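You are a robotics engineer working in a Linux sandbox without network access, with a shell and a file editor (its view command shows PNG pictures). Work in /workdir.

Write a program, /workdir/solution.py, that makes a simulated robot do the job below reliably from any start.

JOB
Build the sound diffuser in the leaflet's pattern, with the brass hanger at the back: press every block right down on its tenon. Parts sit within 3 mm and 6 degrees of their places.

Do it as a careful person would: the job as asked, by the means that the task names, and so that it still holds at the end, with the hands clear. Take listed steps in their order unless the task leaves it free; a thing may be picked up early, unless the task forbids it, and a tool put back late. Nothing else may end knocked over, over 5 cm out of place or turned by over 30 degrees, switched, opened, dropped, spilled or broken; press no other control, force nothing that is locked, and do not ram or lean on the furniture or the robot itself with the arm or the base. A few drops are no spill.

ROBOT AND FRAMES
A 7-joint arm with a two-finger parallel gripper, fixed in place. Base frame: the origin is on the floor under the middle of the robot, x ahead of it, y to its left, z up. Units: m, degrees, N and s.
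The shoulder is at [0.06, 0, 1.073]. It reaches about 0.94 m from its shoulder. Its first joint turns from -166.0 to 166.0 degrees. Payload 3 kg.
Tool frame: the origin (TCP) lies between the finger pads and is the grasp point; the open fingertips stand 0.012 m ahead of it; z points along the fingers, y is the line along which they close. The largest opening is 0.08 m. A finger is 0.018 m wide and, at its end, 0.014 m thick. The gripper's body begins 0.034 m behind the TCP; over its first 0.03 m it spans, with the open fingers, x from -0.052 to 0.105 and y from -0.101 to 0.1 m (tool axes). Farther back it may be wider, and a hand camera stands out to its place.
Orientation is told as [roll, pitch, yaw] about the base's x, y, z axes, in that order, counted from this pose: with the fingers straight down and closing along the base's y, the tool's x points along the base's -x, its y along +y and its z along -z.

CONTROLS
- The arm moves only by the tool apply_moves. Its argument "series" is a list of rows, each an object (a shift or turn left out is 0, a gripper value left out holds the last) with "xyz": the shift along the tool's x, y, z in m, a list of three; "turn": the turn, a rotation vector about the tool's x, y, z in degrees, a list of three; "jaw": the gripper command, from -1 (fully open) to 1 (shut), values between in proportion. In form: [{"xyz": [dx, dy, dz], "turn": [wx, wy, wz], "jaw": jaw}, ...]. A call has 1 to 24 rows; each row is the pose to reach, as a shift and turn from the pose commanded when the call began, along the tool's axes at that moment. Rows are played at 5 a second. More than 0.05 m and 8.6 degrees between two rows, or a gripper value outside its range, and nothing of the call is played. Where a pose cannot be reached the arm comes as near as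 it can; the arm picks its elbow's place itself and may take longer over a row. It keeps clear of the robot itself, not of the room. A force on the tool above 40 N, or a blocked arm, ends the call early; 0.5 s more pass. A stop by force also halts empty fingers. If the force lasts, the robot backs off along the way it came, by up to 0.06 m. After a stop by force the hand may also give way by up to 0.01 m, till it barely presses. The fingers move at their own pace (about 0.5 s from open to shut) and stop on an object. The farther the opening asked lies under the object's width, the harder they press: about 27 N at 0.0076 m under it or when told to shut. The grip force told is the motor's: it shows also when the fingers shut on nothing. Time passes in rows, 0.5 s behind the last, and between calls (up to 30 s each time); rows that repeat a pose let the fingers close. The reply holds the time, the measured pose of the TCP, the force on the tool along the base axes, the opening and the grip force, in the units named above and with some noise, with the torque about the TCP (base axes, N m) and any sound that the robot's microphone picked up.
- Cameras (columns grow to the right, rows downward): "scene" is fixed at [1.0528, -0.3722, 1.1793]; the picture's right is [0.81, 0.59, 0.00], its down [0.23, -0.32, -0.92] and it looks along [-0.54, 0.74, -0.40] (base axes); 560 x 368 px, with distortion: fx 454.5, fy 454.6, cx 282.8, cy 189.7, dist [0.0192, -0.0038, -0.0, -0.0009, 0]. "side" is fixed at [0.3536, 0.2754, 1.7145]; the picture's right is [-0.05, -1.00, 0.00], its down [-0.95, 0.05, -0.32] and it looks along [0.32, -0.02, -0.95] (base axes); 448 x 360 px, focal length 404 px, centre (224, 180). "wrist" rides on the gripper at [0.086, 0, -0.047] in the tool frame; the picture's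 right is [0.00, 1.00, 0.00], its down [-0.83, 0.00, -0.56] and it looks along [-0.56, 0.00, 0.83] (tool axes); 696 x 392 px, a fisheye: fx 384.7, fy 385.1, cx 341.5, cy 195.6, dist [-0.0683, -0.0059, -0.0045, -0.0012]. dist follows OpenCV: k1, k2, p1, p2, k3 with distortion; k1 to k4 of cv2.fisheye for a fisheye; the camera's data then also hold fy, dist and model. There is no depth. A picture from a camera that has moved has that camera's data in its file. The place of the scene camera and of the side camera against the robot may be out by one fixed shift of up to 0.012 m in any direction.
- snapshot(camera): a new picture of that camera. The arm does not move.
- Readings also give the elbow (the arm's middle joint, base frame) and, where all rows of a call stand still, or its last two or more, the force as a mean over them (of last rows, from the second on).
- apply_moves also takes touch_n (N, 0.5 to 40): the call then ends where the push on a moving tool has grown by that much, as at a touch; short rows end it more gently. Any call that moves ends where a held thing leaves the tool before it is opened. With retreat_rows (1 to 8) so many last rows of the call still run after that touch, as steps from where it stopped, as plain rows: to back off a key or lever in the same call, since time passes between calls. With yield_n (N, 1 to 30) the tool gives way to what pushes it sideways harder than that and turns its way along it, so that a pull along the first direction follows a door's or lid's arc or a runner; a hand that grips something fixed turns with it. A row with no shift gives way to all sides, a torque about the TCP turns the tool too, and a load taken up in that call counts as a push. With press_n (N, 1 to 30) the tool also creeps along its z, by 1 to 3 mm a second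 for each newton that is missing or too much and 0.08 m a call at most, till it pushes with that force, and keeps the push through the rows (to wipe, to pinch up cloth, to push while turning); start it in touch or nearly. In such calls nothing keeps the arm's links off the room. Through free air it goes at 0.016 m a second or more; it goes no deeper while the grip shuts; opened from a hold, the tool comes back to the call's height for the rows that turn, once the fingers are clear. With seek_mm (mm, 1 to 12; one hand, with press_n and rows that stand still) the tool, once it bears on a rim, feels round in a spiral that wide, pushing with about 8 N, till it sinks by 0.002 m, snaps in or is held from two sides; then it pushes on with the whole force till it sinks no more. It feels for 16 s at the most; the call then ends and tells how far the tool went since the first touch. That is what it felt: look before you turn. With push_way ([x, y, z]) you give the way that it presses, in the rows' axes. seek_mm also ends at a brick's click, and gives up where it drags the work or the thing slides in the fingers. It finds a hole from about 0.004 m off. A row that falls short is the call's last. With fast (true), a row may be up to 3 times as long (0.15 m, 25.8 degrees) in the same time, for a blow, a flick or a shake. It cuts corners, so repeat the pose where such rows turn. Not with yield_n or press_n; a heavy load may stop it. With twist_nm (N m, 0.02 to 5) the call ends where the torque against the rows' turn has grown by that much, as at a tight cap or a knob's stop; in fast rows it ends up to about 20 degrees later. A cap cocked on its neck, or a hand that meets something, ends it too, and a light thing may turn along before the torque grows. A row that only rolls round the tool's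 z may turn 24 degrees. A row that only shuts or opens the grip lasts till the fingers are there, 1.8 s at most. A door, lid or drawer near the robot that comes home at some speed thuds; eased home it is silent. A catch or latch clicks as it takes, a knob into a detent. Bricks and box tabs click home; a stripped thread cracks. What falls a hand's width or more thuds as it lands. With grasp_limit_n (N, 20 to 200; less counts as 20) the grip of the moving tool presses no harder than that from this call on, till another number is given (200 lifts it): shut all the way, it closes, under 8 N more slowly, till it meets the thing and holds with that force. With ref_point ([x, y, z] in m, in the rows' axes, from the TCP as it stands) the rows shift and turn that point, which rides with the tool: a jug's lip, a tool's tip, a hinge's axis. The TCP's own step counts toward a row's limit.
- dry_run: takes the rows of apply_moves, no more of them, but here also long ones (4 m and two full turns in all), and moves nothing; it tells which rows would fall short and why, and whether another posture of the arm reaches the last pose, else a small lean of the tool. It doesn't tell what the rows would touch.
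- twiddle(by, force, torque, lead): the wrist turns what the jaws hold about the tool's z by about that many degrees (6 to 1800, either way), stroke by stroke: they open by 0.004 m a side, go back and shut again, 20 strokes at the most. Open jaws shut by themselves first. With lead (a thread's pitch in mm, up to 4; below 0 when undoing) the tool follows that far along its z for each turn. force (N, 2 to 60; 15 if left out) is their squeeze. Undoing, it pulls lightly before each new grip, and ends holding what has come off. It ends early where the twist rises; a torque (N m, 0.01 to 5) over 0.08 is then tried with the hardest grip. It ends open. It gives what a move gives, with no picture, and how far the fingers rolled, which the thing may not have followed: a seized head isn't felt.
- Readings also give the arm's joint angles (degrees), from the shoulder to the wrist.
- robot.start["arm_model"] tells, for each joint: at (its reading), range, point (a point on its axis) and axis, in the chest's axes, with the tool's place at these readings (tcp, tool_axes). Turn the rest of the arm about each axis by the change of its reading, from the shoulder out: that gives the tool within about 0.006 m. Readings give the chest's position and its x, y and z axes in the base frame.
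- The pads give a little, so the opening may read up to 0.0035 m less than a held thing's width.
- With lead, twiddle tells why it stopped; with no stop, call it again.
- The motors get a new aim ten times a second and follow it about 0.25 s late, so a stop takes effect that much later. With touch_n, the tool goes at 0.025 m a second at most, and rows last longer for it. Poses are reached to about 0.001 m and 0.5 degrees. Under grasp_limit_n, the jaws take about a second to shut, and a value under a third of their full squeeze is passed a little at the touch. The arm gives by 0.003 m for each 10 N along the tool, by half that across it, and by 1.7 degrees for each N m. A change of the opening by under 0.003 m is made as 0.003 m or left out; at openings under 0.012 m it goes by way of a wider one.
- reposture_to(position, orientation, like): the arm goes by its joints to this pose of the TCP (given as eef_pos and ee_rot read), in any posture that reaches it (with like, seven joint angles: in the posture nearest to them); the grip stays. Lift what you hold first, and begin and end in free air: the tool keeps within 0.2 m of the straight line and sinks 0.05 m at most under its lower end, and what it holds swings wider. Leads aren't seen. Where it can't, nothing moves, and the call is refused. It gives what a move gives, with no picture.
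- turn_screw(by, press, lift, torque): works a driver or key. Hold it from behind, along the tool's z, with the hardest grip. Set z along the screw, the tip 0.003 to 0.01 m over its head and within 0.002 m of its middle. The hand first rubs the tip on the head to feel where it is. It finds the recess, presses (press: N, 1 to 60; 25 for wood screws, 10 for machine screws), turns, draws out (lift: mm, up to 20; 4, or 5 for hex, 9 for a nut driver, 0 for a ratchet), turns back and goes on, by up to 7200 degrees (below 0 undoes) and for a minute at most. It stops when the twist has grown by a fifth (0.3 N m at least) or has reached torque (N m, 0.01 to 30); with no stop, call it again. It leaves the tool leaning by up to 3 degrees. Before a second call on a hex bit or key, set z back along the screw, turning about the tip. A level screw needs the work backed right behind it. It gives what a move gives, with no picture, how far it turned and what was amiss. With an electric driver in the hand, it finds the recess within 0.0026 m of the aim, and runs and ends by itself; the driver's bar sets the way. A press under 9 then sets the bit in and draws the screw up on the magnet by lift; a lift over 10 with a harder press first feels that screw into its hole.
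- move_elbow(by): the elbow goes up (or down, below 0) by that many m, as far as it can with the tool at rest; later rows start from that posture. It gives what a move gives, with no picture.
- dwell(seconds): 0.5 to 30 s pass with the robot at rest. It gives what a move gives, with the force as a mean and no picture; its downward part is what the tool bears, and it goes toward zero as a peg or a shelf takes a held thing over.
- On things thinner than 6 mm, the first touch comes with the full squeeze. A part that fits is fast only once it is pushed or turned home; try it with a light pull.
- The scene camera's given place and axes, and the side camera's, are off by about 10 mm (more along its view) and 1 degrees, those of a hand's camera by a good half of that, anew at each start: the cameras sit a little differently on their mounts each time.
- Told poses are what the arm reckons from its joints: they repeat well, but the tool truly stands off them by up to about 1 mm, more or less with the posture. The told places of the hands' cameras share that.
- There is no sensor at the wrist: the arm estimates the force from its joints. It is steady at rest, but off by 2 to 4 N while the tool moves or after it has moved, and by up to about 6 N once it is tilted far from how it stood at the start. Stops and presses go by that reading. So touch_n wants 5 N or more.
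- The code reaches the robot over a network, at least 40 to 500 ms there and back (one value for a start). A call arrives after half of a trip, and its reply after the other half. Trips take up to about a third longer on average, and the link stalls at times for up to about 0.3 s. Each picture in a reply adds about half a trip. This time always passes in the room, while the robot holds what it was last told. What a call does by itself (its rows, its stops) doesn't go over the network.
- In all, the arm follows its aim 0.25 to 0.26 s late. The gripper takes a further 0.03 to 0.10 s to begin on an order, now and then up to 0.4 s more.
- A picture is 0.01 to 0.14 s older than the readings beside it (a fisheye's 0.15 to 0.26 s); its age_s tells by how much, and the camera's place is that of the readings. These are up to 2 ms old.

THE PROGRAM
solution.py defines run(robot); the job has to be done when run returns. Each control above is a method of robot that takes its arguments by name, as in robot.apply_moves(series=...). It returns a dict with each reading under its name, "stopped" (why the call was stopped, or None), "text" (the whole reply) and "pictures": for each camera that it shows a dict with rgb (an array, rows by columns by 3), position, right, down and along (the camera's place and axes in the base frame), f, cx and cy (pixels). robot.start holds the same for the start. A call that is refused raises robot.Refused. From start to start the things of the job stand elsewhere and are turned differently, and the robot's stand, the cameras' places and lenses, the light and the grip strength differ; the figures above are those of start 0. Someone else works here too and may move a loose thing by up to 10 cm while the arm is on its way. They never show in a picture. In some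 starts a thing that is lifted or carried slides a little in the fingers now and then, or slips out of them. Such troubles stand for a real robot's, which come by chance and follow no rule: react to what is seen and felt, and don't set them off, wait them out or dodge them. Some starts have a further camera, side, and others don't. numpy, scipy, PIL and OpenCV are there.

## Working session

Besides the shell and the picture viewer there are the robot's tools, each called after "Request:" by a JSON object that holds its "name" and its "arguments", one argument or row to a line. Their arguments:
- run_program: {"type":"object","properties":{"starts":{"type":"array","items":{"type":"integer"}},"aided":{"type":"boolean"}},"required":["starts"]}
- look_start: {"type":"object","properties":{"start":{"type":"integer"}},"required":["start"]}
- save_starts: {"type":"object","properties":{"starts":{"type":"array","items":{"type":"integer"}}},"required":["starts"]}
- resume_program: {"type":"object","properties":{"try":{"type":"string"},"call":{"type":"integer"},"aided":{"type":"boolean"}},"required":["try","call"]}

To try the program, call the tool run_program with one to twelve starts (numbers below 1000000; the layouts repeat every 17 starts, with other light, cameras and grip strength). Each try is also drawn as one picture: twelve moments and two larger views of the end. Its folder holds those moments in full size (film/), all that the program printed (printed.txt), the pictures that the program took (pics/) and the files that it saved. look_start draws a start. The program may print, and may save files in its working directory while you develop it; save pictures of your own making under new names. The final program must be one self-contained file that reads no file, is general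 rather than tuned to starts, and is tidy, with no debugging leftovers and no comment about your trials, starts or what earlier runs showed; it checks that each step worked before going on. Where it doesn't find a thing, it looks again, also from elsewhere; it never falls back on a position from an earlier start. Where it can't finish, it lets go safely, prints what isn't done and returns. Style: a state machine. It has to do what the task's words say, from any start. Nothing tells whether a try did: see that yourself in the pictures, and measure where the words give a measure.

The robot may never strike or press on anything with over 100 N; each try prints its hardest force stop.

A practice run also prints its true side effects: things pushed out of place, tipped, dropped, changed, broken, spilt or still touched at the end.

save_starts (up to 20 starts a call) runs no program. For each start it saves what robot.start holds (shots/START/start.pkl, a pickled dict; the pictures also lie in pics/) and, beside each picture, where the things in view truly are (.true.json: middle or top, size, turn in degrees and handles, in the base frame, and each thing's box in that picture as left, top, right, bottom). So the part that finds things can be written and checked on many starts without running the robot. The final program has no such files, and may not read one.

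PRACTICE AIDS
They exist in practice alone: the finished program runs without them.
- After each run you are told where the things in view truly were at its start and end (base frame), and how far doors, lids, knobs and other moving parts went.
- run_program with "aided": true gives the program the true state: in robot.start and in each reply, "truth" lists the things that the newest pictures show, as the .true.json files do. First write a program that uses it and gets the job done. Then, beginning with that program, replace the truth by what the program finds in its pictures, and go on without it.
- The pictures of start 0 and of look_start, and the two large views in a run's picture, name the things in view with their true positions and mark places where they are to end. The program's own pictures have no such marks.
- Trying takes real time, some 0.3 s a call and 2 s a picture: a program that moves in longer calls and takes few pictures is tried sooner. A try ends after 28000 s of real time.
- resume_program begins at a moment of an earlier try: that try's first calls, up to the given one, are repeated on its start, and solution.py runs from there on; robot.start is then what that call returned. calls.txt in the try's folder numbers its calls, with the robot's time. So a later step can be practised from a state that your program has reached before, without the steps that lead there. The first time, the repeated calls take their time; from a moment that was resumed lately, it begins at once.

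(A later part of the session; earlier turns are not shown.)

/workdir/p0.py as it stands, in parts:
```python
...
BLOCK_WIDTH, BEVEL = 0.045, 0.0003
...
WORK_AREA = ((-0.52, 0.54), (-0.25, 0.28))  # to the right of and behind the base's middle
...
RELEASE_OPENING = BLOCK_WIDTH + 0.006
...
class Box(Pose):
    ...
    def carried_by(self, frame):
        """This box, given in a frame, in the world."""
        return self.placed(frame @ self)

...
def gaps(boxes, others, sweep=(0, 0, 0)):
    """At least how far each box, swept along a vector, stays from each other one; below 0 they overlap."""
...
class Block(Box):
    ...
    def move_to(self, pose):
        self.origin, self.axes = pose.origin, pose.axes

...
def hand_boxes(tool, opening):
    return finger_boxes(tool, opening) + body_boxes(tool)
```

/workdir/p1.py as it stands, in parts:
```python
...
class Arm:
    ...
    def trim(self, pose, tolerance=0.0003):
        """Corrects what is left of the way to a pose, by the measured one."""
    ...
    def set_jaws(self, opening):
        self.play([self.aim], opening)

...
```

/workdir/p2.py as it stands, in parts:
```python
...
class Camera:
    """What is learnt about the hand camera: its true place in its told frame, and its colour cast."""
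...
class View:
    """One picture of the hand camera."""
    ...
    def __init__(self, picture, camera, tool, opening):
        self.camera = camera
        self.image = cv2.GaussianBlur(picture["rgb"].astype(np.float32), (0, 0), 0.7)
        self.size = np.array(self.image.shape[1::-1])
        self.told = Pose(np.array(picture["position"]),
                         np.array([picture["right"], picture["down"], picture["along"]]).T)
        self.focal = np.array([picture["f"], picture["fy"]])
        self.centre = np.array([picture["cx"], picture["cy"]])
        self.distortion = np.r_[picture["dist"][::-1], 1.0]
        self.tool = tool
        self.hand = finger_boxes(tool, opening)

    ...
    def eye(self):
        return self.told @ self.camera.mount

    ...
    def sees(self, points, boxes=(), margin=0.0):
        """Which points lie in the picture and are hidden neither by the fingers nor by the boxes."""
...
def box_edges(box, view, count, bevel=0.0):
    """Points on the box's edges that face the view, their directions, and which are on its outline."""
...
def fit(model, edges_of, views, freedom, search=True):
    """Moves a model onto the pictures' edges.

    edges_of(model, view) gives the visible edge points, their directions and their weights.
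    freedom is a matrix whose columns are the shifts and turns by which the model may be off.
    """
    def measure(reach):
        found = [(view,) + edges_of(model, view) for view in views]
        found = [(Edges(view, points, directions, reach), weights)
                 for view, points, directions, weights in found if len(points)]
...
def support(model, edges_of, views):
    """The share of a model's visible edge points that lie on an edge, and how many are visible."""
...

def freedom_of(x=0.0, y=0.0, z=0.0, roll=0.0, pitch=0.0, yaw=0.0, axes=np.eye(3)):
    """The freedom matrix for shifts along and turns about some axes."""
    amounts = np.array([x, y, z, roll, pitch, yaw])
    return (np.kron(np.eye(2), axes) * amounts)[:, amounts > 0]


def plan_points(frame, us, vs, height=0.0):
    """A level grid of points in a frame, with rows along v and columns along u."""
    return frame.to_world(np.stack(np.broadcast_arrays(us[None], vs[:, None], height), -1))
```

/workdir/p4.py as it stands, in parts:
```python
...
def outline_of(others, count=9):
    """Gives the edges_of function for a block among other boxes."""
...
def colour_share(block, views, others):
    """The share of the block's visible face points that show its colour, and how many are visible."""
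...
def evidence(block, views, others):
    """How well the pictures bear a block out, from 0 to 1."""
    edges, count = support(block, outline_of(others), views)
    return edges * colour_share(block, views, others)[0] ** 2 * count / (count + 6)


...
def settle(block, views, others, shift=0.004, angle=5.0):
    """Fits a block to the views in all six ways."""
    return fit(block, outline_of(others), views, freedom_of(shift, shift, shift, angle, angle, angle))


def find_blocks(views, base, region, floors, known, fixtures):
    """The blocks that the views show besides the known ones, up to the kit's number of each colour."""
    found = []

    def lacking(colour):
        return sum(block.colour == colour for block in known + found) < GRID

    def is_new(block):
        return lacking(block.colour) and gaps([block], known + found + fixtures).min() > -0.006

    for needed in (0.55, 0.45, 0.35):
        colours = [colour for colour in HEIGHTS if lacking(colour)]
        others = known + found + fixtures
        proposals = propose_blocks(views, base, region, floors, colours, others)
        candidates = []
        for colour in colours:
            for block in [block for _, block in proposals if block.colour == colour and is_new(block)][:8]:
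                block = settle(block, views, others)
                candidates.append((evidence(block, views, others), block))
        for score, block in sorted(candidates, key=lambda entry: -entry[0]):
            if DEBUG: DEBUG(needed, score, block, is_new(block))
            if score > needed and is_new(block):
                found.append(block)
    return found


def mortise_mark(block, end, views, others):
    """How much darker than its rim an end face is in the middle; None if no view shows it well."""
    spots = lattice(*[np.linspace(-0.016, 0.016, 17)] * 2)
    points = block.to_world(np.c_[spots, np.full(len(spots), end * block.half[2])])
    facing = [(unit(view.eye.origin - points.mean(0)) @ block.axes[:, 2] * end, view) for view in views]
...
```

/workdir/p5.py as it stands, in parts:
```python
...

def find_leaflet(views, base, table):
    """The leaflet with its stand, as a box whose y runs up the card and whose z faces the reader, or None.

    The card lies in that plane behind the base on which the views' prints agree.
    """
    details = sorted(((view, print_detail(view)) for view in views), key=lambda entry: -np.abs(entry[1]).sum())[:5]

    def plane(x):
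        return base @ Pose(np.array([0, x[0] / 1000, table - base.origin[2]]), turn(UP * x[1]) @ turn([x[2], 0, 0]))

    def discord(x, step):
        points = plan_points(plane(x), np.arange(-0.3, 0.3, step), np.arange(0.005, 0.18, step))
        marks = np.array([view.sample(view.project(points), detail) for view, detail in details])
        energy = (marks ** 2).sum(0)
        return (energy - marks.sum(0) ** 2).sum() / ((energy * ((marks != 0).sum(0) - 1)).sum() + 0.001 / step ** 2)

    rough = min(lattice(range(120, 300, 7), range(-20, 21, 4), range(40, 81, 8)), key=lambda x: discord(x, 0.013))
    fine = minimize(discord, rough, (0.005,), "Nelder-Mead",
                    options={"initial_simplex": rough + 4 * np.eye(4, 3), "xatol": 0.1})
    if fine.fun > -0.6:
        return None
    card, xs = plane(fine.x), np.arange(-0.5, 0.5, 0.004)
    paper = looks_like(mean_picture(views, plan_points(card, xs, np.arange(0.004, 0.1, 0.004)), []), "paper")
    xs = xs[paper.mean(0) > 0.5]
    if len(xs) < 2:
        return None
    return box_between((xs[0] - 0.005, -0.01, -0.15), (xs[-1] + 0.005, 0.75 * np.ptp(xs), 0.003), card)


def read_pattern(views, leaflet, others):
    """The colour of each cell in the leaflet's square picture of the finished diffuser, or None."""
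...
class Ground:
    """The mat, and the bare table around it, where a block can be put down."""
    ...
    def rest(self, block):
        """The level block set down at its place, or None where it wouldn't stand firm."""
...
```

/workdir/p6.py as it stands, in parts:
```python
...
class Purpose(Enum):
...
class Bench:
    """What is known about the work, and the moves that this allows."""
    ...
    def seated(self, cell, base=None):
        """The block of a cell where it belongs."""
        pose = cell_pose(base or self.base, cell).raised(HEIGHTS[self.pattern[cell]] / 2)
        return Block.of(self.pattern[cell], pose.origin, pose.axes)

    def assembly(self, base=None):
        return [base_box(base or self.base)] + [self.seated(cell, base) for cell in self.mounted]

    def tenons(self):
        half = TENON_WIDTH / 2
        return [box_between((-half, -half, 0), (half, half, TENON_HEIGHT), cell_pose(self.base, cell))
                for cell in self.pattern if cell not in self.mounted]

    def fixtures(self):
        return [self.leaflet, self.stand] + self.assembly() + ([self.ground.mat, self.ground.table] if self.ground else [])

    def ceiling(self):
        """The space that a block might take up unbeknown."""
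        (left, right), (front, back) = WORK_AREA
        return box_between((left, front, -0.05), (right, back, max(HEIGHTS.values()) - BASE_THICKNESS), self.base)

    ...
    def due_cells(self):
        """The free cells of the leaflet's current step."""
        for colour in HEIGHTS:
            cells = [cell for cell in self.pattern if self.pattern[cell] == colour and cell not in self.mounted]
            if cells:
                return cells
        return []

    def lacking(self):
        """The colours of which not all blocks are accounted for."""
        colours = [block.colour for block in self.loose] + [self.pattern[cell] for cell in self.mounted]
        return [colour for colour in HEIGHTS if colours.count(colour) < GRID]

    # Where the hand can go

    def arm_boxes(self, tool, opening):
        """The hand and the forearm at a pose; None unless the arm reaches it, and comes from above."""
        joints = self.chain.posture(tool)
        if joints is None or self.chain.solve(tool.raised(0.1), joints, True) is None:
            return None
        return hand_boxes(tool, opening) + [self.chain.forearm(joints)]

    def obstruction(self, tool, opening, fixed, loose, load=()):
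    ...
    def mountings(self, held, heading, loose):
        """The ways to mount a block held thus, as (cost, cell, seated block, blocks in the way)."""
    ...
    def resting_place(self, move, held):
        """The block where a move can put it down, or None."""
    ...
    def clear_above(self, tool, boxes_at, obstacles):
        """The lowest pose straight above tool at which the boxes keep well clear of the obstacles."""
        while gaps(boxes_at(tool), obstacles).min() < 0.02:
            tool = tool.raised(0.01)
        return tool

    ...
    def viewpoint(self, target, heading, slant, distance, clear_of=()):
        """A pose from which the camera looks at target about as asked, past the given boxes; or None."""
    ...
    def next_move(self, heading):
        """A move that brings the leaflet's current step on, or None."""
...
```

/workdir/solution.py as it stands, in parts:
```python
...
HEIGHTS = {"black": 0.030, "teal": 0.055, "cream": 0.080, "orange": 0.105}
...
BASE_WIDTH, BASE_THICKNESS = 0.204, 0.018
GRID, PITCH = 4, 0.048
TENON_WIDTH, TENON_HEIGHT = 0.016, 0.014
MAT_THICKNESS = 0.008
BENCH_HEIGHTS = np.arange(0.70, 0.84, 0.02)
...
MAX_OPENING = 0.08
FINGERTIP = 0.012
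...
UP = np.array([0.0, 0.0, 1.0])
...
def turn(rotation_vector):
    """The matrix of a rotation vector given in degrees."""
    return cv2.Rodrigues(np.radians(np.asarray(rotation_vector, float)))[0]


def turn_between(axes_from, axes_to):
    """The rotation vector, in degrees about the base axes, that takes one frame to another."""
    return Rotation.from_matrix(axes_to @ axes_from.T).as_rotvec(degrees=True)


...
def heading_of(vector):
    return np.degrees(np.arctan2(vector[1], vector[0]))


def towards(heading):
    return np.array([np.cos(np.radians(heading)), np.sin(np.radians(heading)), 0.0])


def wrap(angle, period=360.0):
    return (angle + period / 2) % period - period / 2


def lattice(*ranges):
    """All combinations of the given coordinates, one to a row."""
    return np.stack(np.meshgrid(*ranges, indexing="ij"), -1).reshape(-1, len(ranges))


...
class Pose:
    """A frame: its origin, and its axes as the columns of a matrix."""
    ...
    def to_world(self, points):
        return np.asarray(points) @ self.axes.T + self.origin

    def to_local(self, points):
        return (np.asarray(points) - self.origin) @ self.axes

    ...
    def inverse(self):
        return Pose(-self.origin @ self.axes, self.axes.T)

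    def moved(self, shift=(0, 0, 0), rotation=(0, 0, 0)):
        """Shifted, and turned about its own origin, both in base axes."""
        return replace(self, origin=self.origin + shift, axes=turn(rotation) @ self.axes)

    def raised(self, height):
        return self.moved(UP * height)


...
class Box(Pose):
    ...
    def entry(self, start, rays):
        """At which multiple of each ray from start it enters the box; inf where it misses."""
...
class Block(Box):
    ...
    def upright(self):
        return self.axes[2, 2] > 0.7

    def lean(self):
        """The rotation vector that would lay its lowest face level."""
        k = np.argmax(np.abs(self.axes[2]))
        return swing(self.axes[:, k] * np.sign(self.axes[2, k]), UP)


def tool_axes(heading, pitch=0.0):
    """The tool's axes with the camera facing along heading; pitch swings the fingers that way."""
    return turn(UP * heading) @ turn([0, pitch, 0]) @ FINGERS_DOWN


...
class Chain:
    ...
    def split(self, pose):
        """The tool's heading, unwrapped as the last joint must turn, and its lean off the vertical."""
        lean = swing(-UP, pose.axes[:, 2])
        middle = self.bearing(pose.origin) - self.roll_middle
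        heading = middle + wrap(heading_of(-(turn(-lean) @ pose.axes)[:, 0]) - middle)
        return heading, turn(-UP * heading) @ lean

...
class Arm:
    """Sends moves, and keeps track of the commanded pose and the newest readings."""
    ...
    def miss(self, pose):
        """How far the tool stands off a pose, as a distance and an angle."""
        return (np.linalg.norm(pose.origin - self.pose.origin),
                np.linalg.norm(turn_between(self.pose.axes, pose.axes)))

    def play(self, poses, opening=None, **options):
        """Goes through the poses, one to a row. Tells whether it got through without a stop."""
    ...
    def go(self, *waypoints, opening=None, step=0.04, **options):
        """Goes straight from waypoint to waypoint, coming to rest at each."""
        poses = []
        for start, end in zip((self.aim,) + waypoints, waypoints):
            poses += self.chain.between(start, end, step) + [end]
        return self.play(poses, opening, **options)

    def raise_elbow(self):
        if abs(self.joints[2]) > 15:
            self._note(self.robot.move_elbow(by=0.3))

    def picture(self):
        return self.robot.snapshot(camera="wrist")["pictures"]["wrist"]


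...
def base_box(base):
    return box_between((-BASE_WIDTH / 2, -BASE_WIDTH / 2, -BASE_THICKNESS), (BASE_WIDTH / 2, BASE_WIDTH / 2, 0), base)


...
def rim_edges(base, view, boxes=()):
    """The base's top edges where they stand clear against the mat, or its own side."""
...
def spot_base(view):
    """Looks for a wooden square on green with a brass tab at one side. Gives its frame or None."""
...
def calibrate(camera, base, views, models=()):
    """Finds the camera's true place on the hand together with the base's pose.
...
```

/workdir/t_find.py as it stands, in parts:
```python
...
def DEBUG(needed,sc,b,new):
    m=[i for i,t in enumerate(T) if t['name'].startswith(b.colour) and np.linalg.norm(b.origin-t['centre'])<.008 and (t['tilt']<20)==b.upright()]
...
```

```bash
cd /workdir && python3 - <<'E'
s=open('/workdir/p2.py').read()
a=s.index("def freedom_of"); b=s.index("def plan_points")
s=s[:a]+'''def freedom_of(x=0.0, y=0.0, z=0.0, roll=0.0, pitch=0.0, yaw=0.0, axes=np.eye(3), lever=np.zeros(3)):
    """The freedom matrix for shifts along and turns about some axes; lever runs from the pivot to the model."""
    amounts = np.array([x, y, z, roll, pitch, yaw])
    matrix = np.kron(np.eye(2), axes)
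    matrix[:3, 3:] = np.radians(np.cross(axes.T, lever).T)
    return (matrix * amounts)[:, amounts > 0]


'''+s[b:]
open('/workdir/p2.py','w').write(s)
s=open('/workdir/p4.py').read()
s=s.replace("            if DEBUG: DEBUG(needed, score, block, is_new(block))\n","")
s=s.replace('''                found.append(block)
    return found
''','''                found.append(block)
    for block in found:
        others = [other for other in known + found + fixtures if other is not block]
        rivals = [block.axes] + [np.roll(block.axes, k, 1) for k in (1, 2) if block.colour == "teal"]
        rivals = [settle(replace(block, axes=axes), views, others, 0.005, 3.0) for axes in rivals]
        block.move_to(max(rivals, key=lambda rival: evidence(rival, views, others)))
    return found
''')
s=s.replace('''        colours = [colour for colour in HEIGHTS if lacking(colour)]
''','''        colours = list(filter(lacking, HEIGHTS))
''')
s+='''

def read_ends(block, views, others):
    """Finds out, if the views show it, which end has the mortise. Tells whether the block was turned round."""
    marks = {end: mortise_mark(block, end, views, others) for end in (-1, 1)}
    tops = {-end if mark > 0.18 else end for end, mark in marks.items() if mark is not None and not 0.12 < mark <= 0.18}
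    if block.ends_known or len(tops) != 1:
        return False
    block.ends_known = True
    if tops == {-1}:
        block.axes = block.axes @ turn([180, 0, 0])
    return tops == {-1}


def fit_in_hand(held, view):
    """Where the held block sits in the tool frame, given where it last sat; None if it isn't seen there."""
    def refitted(slide_x, slide_z, pitch):
        block = held.carried_by(view.tool @ Pose(np.array([slide_x, 0, slide_z]), turn([0, pitch, 0])))
        freedom = freedom_of(0.004, 0.001, 0.005, 0.7, 6.0, 0.7, view.tool.axes, block.origin - view.tool.origin)
        block = fit(block, outline_of([], 16), [view], freedom)
        return evidence(block, [view], []), block

    score, block = refitted(0, 0, 0)
    if score < 0.6:
        starts = lattice((0, -0.007, 0.007), (0, -0.007, 0.007, 0.014), (0, -10, 10, -20, 20, -32, 32))
        score, block = max((refitted(*start) for start in starts), key=lambda entry: entry[0])
    return block.carried_by(view.tool.inverse()) if score > 0.3 else None
'''
open('/workdir/p4.py','w').write(s)
s=open('/workdir/p6.py').read()
s=s.replace('''    # Where the hand can go
''','''    def refit_base(self, views, others):
        """Follows the base, which has some play in its stops."""
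        def edges_of(base, view):
            boxes = self.assembly(base)
            found = [rim_edges(base, view, boxes[1:] + others)]
            for block in boxes[1:]:
                points, directions, _ = box_edges(block, view, 7, BEVEL)
                seen = view.sees(points, boxes + others, -0.0005) & (points[:, 2] > block.origin[2])
                found.append((points[seen], directions[seen], np.full(seen.sum(), 0.6)))
            return [np.concatenate(part) for part in zip(*found)]

        self.base = fit(self.base, edges_of, views, freedom_of(0.003, 0.003, yaw=1.2))
        return support(self.base, edges_of, views)[0]

    # Where the hand can go
''')
open('/workdir/p6.py','w').write(s)
E
cat > p7.py <<'E'


# ---------------------------------------------------------------------------------------------
# The state machine
# ---------------------------------------------------------------------------------------------

# Views of the work: the spot to the right of and behind the base's middle, the camera's heading
# against the way to the back, its slant off the vertical, and its distance.
SURVEY_VIEWS = [(0, 0, -75, 22, 0.27), (0.26, 0, -60, 25, 0.30), (0.28, -0.03, 0, 5, 0.30), (0.26, 0, 75, 25, 0.30),
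                (0, 0, 110, 10, 0.27), (0, 0, 0, 40, 0.30), (0, 0.2, 0, 48, 0.36), (0, 0, 0, 8, 0.25),
                (-0.26, 0, -70, 22, 0.30), (-0.28, -0.03, 0, 10, 0.32), (-0.26, 0, 70, 25, 0.30)]


class State(Enum):
    FIND_BASE = auto()
    SURVEY = auto()
    SEARCH = auto()
    PLAN = auto()
    INSPECT = auto()
    APPROACH = auto()
    GRASP = auto()
    CARRY = auto()
    SET_DOWN = auto()
    INSERT = auto()
    PRESS = auto()
    CHECK = auto()
    GIVE_UP = auto()
    DONE = auto()


class Builder:
    """Each state is the method of its name, which gives the next state."""
    MAX_SETBACKS, MAX_GRASPS = 30, 80
    GUARD = 8.0

    def __init__(self, robot):
        self.robot = robot
        self.arm = Arm(robot)
        self.chain = self.arm.chain
        self.camera = Camera()
        self.bench = None
        self.move = None       # the move under way
        self.held = None       # its block, in the tool frame, while it is in the hand
        self.target = None     # where that block is to go
        self.cell = None
        self.doubts = []       # places where things weren't as expected
        self.inspected = []
        self.just_searched = False
        self.setbacks = self.grasps = 0
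        self.reason = ""

    def run(self):
        state = State.FIND_BASE
        while state is not State.DONE:
            if self.setbacks > self.MAX_SETBACKS or self.grasps > self.MAX_GRASPS:
                state = self.fail("too many setbacks")
            try:
                state = getattr(self, state.name.lower())()
            except self.robot.Refused as refusal:
                state = State.DONE if state is State.GIVE_UP else self.fail(f"a call was refused: {refusal}")

    # Helpers

    def fail(self, reason):
        self.reason = reason
        return State.GIVE_UP

    def setback(self, *places):
        """Notes that a step went wrong, and goes on to look at the places concerned."""
        self.setbacks += 1
        self.doubts += places
        if self.move:
            self.move.block.setbacks += 1
        if self.held and self.holding():
            return State.CARRY
        self.held = None
        return State.SEARCH

    def holding(self):
        return abs(self.arm.opening - self.move.width + 0.001) < 0.004

    def heading(self):
        return self.chain.split(self.arm.aim)[0]

    def boxes_at(self, tool):
        if self.held:
            return hand_boxes(tool, self.move.width) + [self.held.carried_by(tool)]
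        return hand_boxes(tool, MAX_OPENING)

    def obstacles(self):
        bench = self.bench
        return bench.fixtures() + bench.tenons() + bench.loose + ([] if self.held else [bench.ceiling()])

    def above(self, tool):
        return self.bench.clear_above(tool, self.boxes_at, self.obstacles())

    def travel(self, end):
        """Takes the hand, and what it holds, to a pose in free air. Tells whether it got there."""
        route = self.bench.route(self.arm.aim, end, self.arm.joints, self.boxes_at, self.obstacles())
        if route is None or not self.arm.go(*route):
            return False
        self.arm.raise_elbow()
        return True

    def look(self):
        return View(self.arm.picture(), self.camera, self.arm.pose, self.arm.opening)

    def look_from(self, requests):
        """Pictures for the (target, heading, slant, distance) that the arm can get to, with open fingers."""
        self.arm.go(self.above(self.arm.aim))
        self.arm.set_jaws(MAX_OPENING)
        poses = [self.bench.viewpoint(*request) for request in requests]
        return [self.look() for pose in poses if pose and self.travel(pose)]

    def look_all_over(self, attempt):
        """The survey's pictures, from other places at each attempt."""
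        base, back = self.bench.base, heading_of(self.bench.base.axes[:, 1])
        wider, turned = ((1.0, 0), (1.4, 30), (0.6, -30))[attempt]
        return self.look_from([(base.to_world([u * wider, v, 0]), back + heading + turned, slant, distance + 0.02 * attempt)
                               for u, v, heading, slant, distance in SURVEY_VIEWS])

    def take_stock(self, views):
        """Keeps the loose blocks that the views bear out or don't show, and looks for the rest."""
        bench = self.bench
        for block in list(bench.loose):
            others = bench.assembly() + bench.others(block)
            if colour_share(block, views, others)[1] >= 20:
                block.move_to(settle(block, views, others) if len(views) > 2 else block)
                if evidence(block, views, others) < 0.42:
                    bench.loose.remove(block)
        tops = sorted({TENON_HEIGHT} | {HEIGHTS[bench.pattern[cell]] for cell in bench.mounted})
        for region, floors in ((WORK_AREA, [-BASE_THICKNESS - 0.002]), ([(-0.16, 0.16)] * 2, tops)):
            bench.loose += find_blocks(views, bench.base, region, bench.base.origin[2] + np.array(floors),
                                       bench.assembly()[1:] + bench.loose, [base_box(bench.base), bench.leaflet])
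        for block in bench.loose:
            read_ends(block, views, bench.assembly() + bench.others(block))

    def measure_held(self, view):
        held = fit_in_hand(self.held, view)
        if held:
            block = held.carried_by(view.tool)
            read_ends(block, [view], [])
            self.held = block.carried_by(view.tool.inverse())
        return held is not None

    def let_go(self, opening):
        """Opens the fingers, and gives the block where it was left."""
        block = self.held.carried_by(self.arm.pose)
        self.arm.set_jaws(opening)
        self.held = None
        return block

    # States

    def find_base(self):
        scene = self.robot.start["pictures"]["scene"]
        hint = scene["position"] + scene["along"] * (BENCH_HEIGHTS.mean() - scene["position"][2]) / scene["along"][2]
        for radius, aside in itertools.product((0.5, 0.4, 0.6), (0, -20, 20, -45, 45)):
            bearing = self.chain.bearing(hint) + aside
            self.arm.go(Pose(self.chain.shoulder + towards(bearing) * radius, tool_axes(bearing, 8)))
            base = spot_base(self.look())
            if base:
                self.bench = Bench(self.chain, base)
                return State.SURVEY
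        return self.fail("the base wasn't found")

    def survey(self):
        bench, views = self.bench, []
        for attempt in range(3):
            views += self.look_all_over(attempt)
            bench.base, miss = calibrate(self.camera, bench.base, views)
            leaflet = miss < 1.0 and find_leaflet(views, bench.base)
            if not leaflet:
                continue
            bench.leaflet = leaflet
            self.take_stock(views)
            bench.pattern = read_pattern(views, leaflet, bench.loose) or {}
            if bench.pattern:
                bench.ground = Ground(views, bench.base, bench.assembly() + bench.loose)
                return State.SEARCH if bench.lacking() else State.PLAN
        return self.fail("the base couldn't be measured or the leaflet couldn't be read")

    def search(self):
        bench = self.bench
        places = []
        for place in self.doubts:
            if all(np.linalg.norm((place - other)[:2]) > 0.1 for other in places):
                places.append(np.r_[place[:2], bench.base.origin[2]])
        self.doubts, self.move, self.just_searched = [], None, True
        views = self.look_from([(place, self.chain.bearing(place) + turned, slant, 0.3)
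                                for place in places for turned, slant in ((-70, 25), (0, 10), (0, 35), (80, 25))])
        for attempt in range(4):
            if views:
                bench.refit_base(views, bench.loose)
                self.take_stock(views)
            if attempt == 3 or views and not bench.lacking():
                return State.PLAN
            views += self.look_all_over(attempt)

    def plan(self):
        bench = self.bench
        if not bench.due_cells():
            return State.CHECK
        if self.block_to_inspect():
            return State.INSPECT
        self.move = bench.next_move(self.heading())
        if self.move:
            return State.APPROACH
        if self.just_searched:
            return self.fail("no block of the next step can be found and taken up")
        return self.setback()

    def block_to_inspect(self):
        colour = self.bench.pattern[self.bench.due_cells()[0]]
        return next((block for block in self.bench.loose if block.colour == colour and not block.upright()
                     and not block.ends_known and block not in self.inspected), None)

    def inspect(self):
        """Looks at a lying block's ends for the mortise."""
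        bench, block = self.bench, self.block_to_inspect()
        self.inspected.append(block)
        others = bench.assembly() + bench.others(block)
        ends = [(block.to_world(UP * end * block.half[2]), heading_of(-end * block.axes[:, 2])) for end in (-1, 1)]
        for face, heading in sorted(ends, key=lambda end: abs(wrap(end[1] - self.chain.bearing(block.origin)))):
            pose = not block.ends_known and bench.viewpoint(face, heading, 48, 0.28, others + [bench.leaflet])
            if pose and self.travel(pose):
                view = self.look()
                if evidence(block, [view], others) > 0.35:
                    read_ends(block, [view], others)
        return State.PLAN

    def approach(self):
        """Goes over the block, and checks that it and its neighbours are where they were."""
        bench, move, block = self.bench, self.move, self.move.block
        if not self.travel(self.above(move.tool.moved(-0.07 * move.tool.axes[:, 2]))):
            return self.setback(block.origin)
        self.arm.set_jaws(MAX_OPENING)
        view = self.look()
        others = bench.assembly() + bench.others(block)
        seen = fit(block, outline_of(others, 14), [view], freedom_of(0.005, 0.005, yaw=6))
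        if evidence(seen, [view], others) < (0.2 if self.just_searched else 0.35):
            return self.setback(block.origin)
        for other in [] if self.just_searched else bench.others(block):
            share, count = colour_share(other, [view], bench.assembly() + bench.others(other))
            if count >= 12 and share < 0.5:
                return self.setback(other.origin)
        self.just_searched = False
        move.tool = seen @ block.inverse() @ move.tool
        block.move_to(seen)
        if read_ends(block, [view], others):
            return State.PLAN
        room = gaps(hand_boxes(move.tool, move.opening), bench.fixtures() + bench.others(block), bench.RISE).min()
        return State.GRASP if room > 0.001 else State.PLAN

    def grasp(self):
        move, arm = self.move, self.arm
        self.grasps += 1
        arm.set_jaws(move.opening)
        if not (self.travel(self.above(move.tool)) and arm.go(move.tool, touch_n=self.GUARD)):
            return self.setback(move.block.origin)
        arm.trim(move.tool, 0.001)
        arm.set_jaws(0.0)
        if not self.holding():
            arm.set_jaws(move.opening)
            return self.setback(move.block.origin)
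        self.held = move.held().moved(move.tool.to_local(move.tool.origin) - move.tool.to_local(arm.pose.origin) * [1, 0, 1])
        self.bench.loose.remove(move.block)
        return State.CARRY

    def carry(self):
        """Lifts the block, sees how it sits in the hand, and takes it to where it is to go."""
        bench, move = self.bench, self.move
        self.arm.go(self.above(self.arm.aim))
        if not self.holding():
            return self.setback(self.arm.pose.origin)
        seen = self.measure_held(self.look())
        self.cell = self.target = None
        if move.purpose is Purpose.MOUNT:
            ways = [way for way in bench.mountings(self.held, self.heading(), bench.loose) if not way[3]]
            if seen and ways and move.block.setbacks < 3:
                _, self.cell, self.target, _ = ways[0]
        for purpose in (move.purpose, Purpose.PARK):
            self.target = self.target or bench.resting_place(replace(move, purpose=purpose), self.held)
        self.target = self.target or move.block
        if not self.travel(self.above(self.target @ self.held.inverse())) or not self.holding():
            return self.setback(self.arm.pose.origin)
        return State.INSERT if self.cell else State.SET_DOWN

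    def set_down(self):
        arm = self.arm
        self.measure_held(self.look())
        goal = self.target @ self.held.inverse()
        arm.go(goal.raised(arm.aim.origin[2] - goal.origin[2]))
        if self.holding():
            arm.go(goal.raised(0.004), touch_n=self.GUARD) and arm.go(goal.raised(-0.002), step=0.002, touch_n=6)
        if not self.holding() or arm.miss(goal)[0] > 0.007:
            return self.setback(goal.origin)
        block = self.let_go(self.move.opening)
        self.bench.loose.append(block.moved(UP * (self.target.origin[2] - block.origin[2]), block.lean()))
        arm.go(self.above(arm.aim))
        return State.PLAN

    def insert(self):
        """Lines the block up with its tenon and pushes it on."""
        bench, arm = self.bench, self.arm
        quarter = 90 * round(heading_of(self.target.axes[:, 0] @ bench.base.axes) / 90)
        for _ in range(3):
            view = self.look()
            if not self.measure_held(view):
                return self.setback(arm.pose.origin)
            bench.refit_base([view], bench.loose + [self.held.carried_by(view.tool)])
            self.target = bench.seated(self.cell).moved(rotation=UP * quarter)
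            goal = self.target @ self.held.inverse()
            over = self.above(goal)
            shift, angle = np.linalg.norm((over.origin - arm.pose.origin)[:2]), arm.miss(over)[1]
            arm.go(over)
            if shift < 0.003 and angle < 2:
                break
        arm.trim(over, 0.0008)
        ready = goal.raised(TENON_HEIGHT + 0.004)
        if not (self.holding() and arm.go(ready, touch_n=self.GUARD)):
            return self.setback(goal.origin)
        arm.trim(ready)
        arm.snaps = 0

        def proud():
            return arm.pose.origin[2] - goal.origin[2]

        arm.go(goal, step=0.001, touch_n=12)
        if self.holding() and proud() > TENON_HEIGHT - 0.005:
            arm.play([arm.aim] * 3, press_n=14, seek_mm=4, push_way=(-UP @ arm.aim.axes).tolist())
        if not self.holding() or proud() > TENON_HEIGHT - 0.005:
            return self.setback(goal.origin)
        self.let_go(RELEASE_OPENING)
        return State.PRESS

    def press(self):
        """Presses the block home with the shut fingers."""
        arm = self.arm
        top = self.target.to_world(UP * self.target.half[2])
        touching = Pose(top + UP * FINGERTIP, tool_axes(self.heading(), self.chain.split(arm.aim)[1][1]))
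        arm.go(arm.aim.raised(touching.origin[2] + 0.018 - arm.aim.origin[2]))
        arm.set_jaws(0.0)
        for force in (22, 30):
            arm.go(touching.raised(0.013))
            arm.go(touching.raised(-0.014), step=0.0012, touch_n=force)
            proud = arm.pose.origin[2] - touching.origin[2]
            if arm.snaps:
                break
        arm.go(self.above(touching))
        if abs(proud) > (0.005 if arm.snaps else 0.002):
            return self.setback(top)
        self.bench.mounted.append(self.cell)
        self.move = None
        return State.PLAN

    def check(self):
        """Looks the diffuser over from above, which also leaves the hand clear of it."""
        bench = self.bench
        back = heading_of(bench.base.axes[:, 1])
        views = self.look_from([(bench.base.origin, back + turned, 3, 0.34) for turned in (-60, 60, 0)])
        bench.refit_base(views, [])
        boxes = bench.assembly()
        missing = [cell for cell, block in zip(bench.mounted, boxes[1:])
                   if colour_share(block, views, [box for box in boxes if box is not block])[0] < 0.5]
        if missing:
            bench.mounted = [cell for cell in bench.mounted if cell not in missing]
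            return self.setback(bench.base.origin)
        print("The diffuser is built: all 16 blocks are pressed home.")
        return State.DONE

    def give_up(self):
        if self.held:
            goal = self.move.block @ self.held.inverse()
            self.travel(self.above(goal))
            self.arm.go(self.arm.aim.raised(goal.origin[2] - self.arm.aim.origin[2]), touch_n=self.GUARD)
            self.let_go(self.move.opening)
        if self.bench:
            self.arm.go(self.above(self.arm.aim).raised(0.05))
        free = self.bench and [f"{colour} at row {row + 1}, column {column + 1}" for (row, column), colour
                               in self.bench.pattern.items() if (row, column) not in self.bench.mounted]
        print(f"Stopped, as {self.reason}. Not mounted: {'; '.join(free) if free else 'all blocks'}.")
        return State.DONE


def run(robot):
    Builder(robot).run()
E
python3 - <<'E'
s=open('/workdir/p5.py').read()
s=s.replace("def find_leaflet(views, base, table):","def find_leaflet(views, base):").replace("np.array([0, x[0] / 1000, table - base.origin[2]]), turn(UP * x[1]) @ turn([x[2], 0, 0]))","np.array([0, x[0] / 1000, -BASE_THICKNESS - MAT_THICKNESS]),\n                           turn(UP * x[1]) @ turn([x[2], 0, 0]))")
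open('/workdir/p5.py','w').write(s)
s=open('/workdir/p4.py').read()
s=s.replace('''        return sum(block.colour == colour for block in known + found) < GRID''','''        return sum(block.colour == colour for block in known + found) < GRID''')
open('/workdir/p4.py','w').write(s)
E
cat > dbg.py <<'E'


# ======== development tail ========
import pickle, time, traceback
_LOG = []
def log(*a):
    _LOG.append(' '.join(str(x) for x in a))
    if _ECHO: print(_LOG[-1])
_ECHO = False
def mm(v, d=1): return '[' + ' '.join('%.*f' % (d, x) for x in np.ravel(v) * 1000) + ']'
def dg(v, d=1): return '[' + ' '.join('%.*f' % (d, x) for x in np.ravel(v)) + ']'
class Recorder:
    def __init__(s, robot):
        s.robot, s.start, s.Refused, s.rec, s.truth, s.n = robot, robot.start, robot.Refused, [], None, 0
    def __getattr__(s, name):
        def call(**kw):
            r = getattr(s.robot, name)(**kw); s.n += 1
            keep = dict(r)
            if r.get('pictures'):
                keep['pictures'] = {k: dict(p, rgb=cv2.imencode('.png', p['rgb'])[1]) for k, p in r['pictures'].items()}
            s.rec.append((name, kw, keep))
            if r.get('truth'): s.truth = r['truth']
            if name != 'snapshot':
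                opts = {k: v for k, v in kw.items() if k not in ('series', 'push_way')}
                heard = [l for l in r['text'].split('\n') if l.startswith('heard')]
                if r['stopped'] or heard or opts:
                    log('     call', s.n, name, opts, 'z%.4f' % r['eef_pos'][2], 'F', dg(r['force']), 'w%.4f' % r['gripper_width'], (r['stopped'] or '')[:150], *heard)
            return r
        return call
def _wrap(name):
    f = getattr(Builder, name)
    def g(s):
        t = time.time(); nxt = f(s); B = s.bench; x = ''
        uv = lambda p: mm(B.base.to_local(p), 0)
        if name == 'plan' and nxt is State.APPROACH:
            m = s.move; h, l = s.chain.split(m.tool); x = '%s %s%s %s h%d p%d cost%.1f' % (m.purpose.name, m.block.colour, '' if m.block.upright() else '_', uv(m.block.origin), h, l[1], m.cost)
        if name == 'carry' and s.held: x = 'to %s %s' % (s.cell, uv(s.target.origin))
        if name in ('survey', 'search') and B: x = 'lacking %s ' % B.lacking() + ' '.join(b.colour[0] + ('' if b.upright() else '_') + ('' if b.ends_known else '?') + uv(b.origin) + ('L%d' % np.linalg.norm(b.lean()) if np.linalg.norm(b.lean()) > 3 else '') for b in B.loose)
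        if name == 'survey': x += ' cam %s %s cast %s' % (mm(s.camera.mount.origin), dg(turn_between(np.eye(3), s.camera.mount.axes)), dg(s.camera.cast, 2))
        log('%s>%s #%d %.0fs q%s' % (name.upper(), nxt.name, s.robot.n, time.time() - t, dg(s.arm.joints[2:6], 0)), x)
        return nxt
    setattr(Builder, name, g)
for _s in State:
    if _s is not State.DONE: _wrap(_s.name.lower())
def _spy(owner, name, say):
    f = getattr(owner, name) if owner else globals()[name]
    def g(*a, **k):
        before = say(None, *a) ; r = f(*a, **k); t = say((before, r), *a)
        if t: log('   ', t)
        return r
    setattr(owner, name, g) if owner else globals().__setitem__(name, g)
_spy(None, 'fit_in_hand', lambda r, held, view: r and ('hand ' + ('NONE' if r[1] is None else '%s d%s rot%s ev%.2f' % (mm(r[1].origin), mm(r[1].origin - held.origin), dg(turn_between(held.axes, r[1].axes)), evidence(r[1].carried_by(view.tool), [view], [])))))
_spy(Bench, 'refit_base', lambda r, B, *a: B.base if r is None else 'base d%s yaw%.2f sup%.2f' % (mm(r[0].to_local(B.base.origin)[:2]), turn_between(r[0].axes, B.base.axes)[2], r[1]))
_spy(Arm, 'trim', lambda r, arm, pose, *a: (arm.miss(pose), arm.robot.n) if r is None else r[0][1] < arm.robot.n and 'trim %.1f>%.1f mm %.2f>%.2f deg n%d' % (r[0][0][0] * 1e3, arm.miss(pose)[0] * 1e3, r[0][0][1], arm.miss(pose)[1], arm.robot.n - r[0][1]))
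_spy(Bench, 'route', lambda r, *a: r and r[1] is None and 'NO ROUTE')
_spy(Builder, 'setback', lambda r, s, *a: r and 'SETBACK %d at line %s' % (s.setbacks, traceback.extract_stack()[-3].line[:10] + str(traceback.extract_stack()[-3].lineno)))
def run(robot):
    rec = Recorder(robot); b = Builder(rec); t = time.time()
    try: b.run()
    except Exception:
        log(traceback.format_exc()); print(traceback.format_exc()[-600:])
    print('setbacks', b.setbacks, 'grasps', b.grasps, 'calls', rec.n, 'real %.0f' % (time.time() - t))
    open('log.txt', 'w').write('\n'.join(_LOG) + '\n')
    pickle.dump(({k: v for k, v in robot.start.items()}, rec.rec), open('rec.pkl', 'wb'))
E
cat > build.sh <<'E'
#!/bin/sh
cd /workdir; if [ "$1" = final ]; then cat p[0-9].py > solution.py; else cat p[0-9].py dbg.py > solution.py; fi; python3 -m py_compile solution.py && wc -l solution.py
E
chmod +x build.sh; ./build.sh
```

```text
1760 solution.py
```

Request:
{"name": "run_program", "arguments": {
  "starts": [0],
  "aided": true
}}

```text
start 0: the program ran to its end; ended at 110 s after 55 calls; force stops 0; side effects: diffuser block4 is still touched; picture: runs/007_start0/film.png
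truly, at the start (base frame, m): orange block middle [0.538, 0.558, 0.8], turned -49.0 degrees; teal block middle [0.827, 0.156, 0.775], turned -44.0 degrees; cream block middle [0.48, 0.39, 0.788], turned -48.0 degrees; black block middle [0.771, 0.211, 0.763], turned -43.0 degrees; black block middle [0.825, 0.045, 0.763], turned -47.0 degrees; cream block middle [0.425, 0.445, 0.788], turned -42.0 degrees; orange block middle [0.426, 0.556, 0.8], turned -46.0 degrees; teal block middle [0.828, 0.268, 0.775], turned -41.0 degrees; cream block middle [0.537, 0.446, 0.788], turned -45.0 degrees; black block middle [0.882, 0.101, 0.763], turned -49.0 degrees; teal block middle [0.37, 0.5, 0.775], turned -44.0 degrees; orange block middle [0.77, 0.1, 0.8], turned -48.0 degrees; teal block middle [0.593, 0.503, 0.775], turned -43.0 degrees; orange block middle [0.715, 0.155, 0.8], turned -47.0 degrees; black block middle [0.883, 0.213, 0.763], turned -42.0 degrees; cream block middle [0.482, 0.501, 0.788], turned -46.0 degrees
truly, at the end (base frame, m): orange block middle [0.538, 0.558, 0.8], turned -49.0 degrees; teal block middle [0.827, 0.156, 0.775], turned -44.0 degrees; cream block middle [0.48, 0.39, 0.788], turned -48.0 degrees; black block middle [0.771, 0.211, 0.763], turned -43.0 degrees; black block middle [0.62, 0.398, 0.82], turned -45.0 degrees; cream block middle [0.425, 0.445, 0.788], turned -42.0 degrees; orange block middle [0.426, 0.556, 0.8], turned -46.0 degrees; teal block middle [0.828, 0.268, 0.775], turned -41.0 degrees; cream block middle [0.537, 0.446, 0.788], turned -45.0 degrees; black block middle [0.882, 0.101, 0.763], turned -49.0 degrees; teal block middle [0.37, 0.5, 0.775], turned -44.0 degrees; orange block middle [0.236, 0.563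, 0.792], turned -45.0 degrees; teal block middle [0.593, 0.503, 0.775], turned -43.0 degrees; orange block middle [0.715, 0.155, 0.8], turned -47.0 degrees; black block middle [0.883, 0.213, 0.763], turned -42.0 degrees; cream block middle [0.482, 0.501, 0.788], turned -46.0 degrees
before, r), *a)
                                 ~^^^^^^^^^
  File "solution.py", line 1132, in refit_base
    self.base = fit(self.base, edges_of, views, freedom_of(0.003, 0.003, yaw=1.2))
                ~~~^^^^^^^^^^^^^^^^^^^^^^^^^^^^^^^^^^^^^^^^^^^^^^^^^^^^^^^^^^^^^^^
  File "solution.py", line 557, in fit
    measured = measure(2.0) if search else None
               ~~~~~~~^^^^^
  File "solution.py", line 544, in measure
    found = [(view,) + edges_of(model, view) for view in views]
             ~~~~~~~~^~~~~~~~~~~~~~~~~~~~~~~
TypeError: can only concatenate tuple (not "list") to tuple

setbacks 0 grasps 2 calls 55 real 130
```

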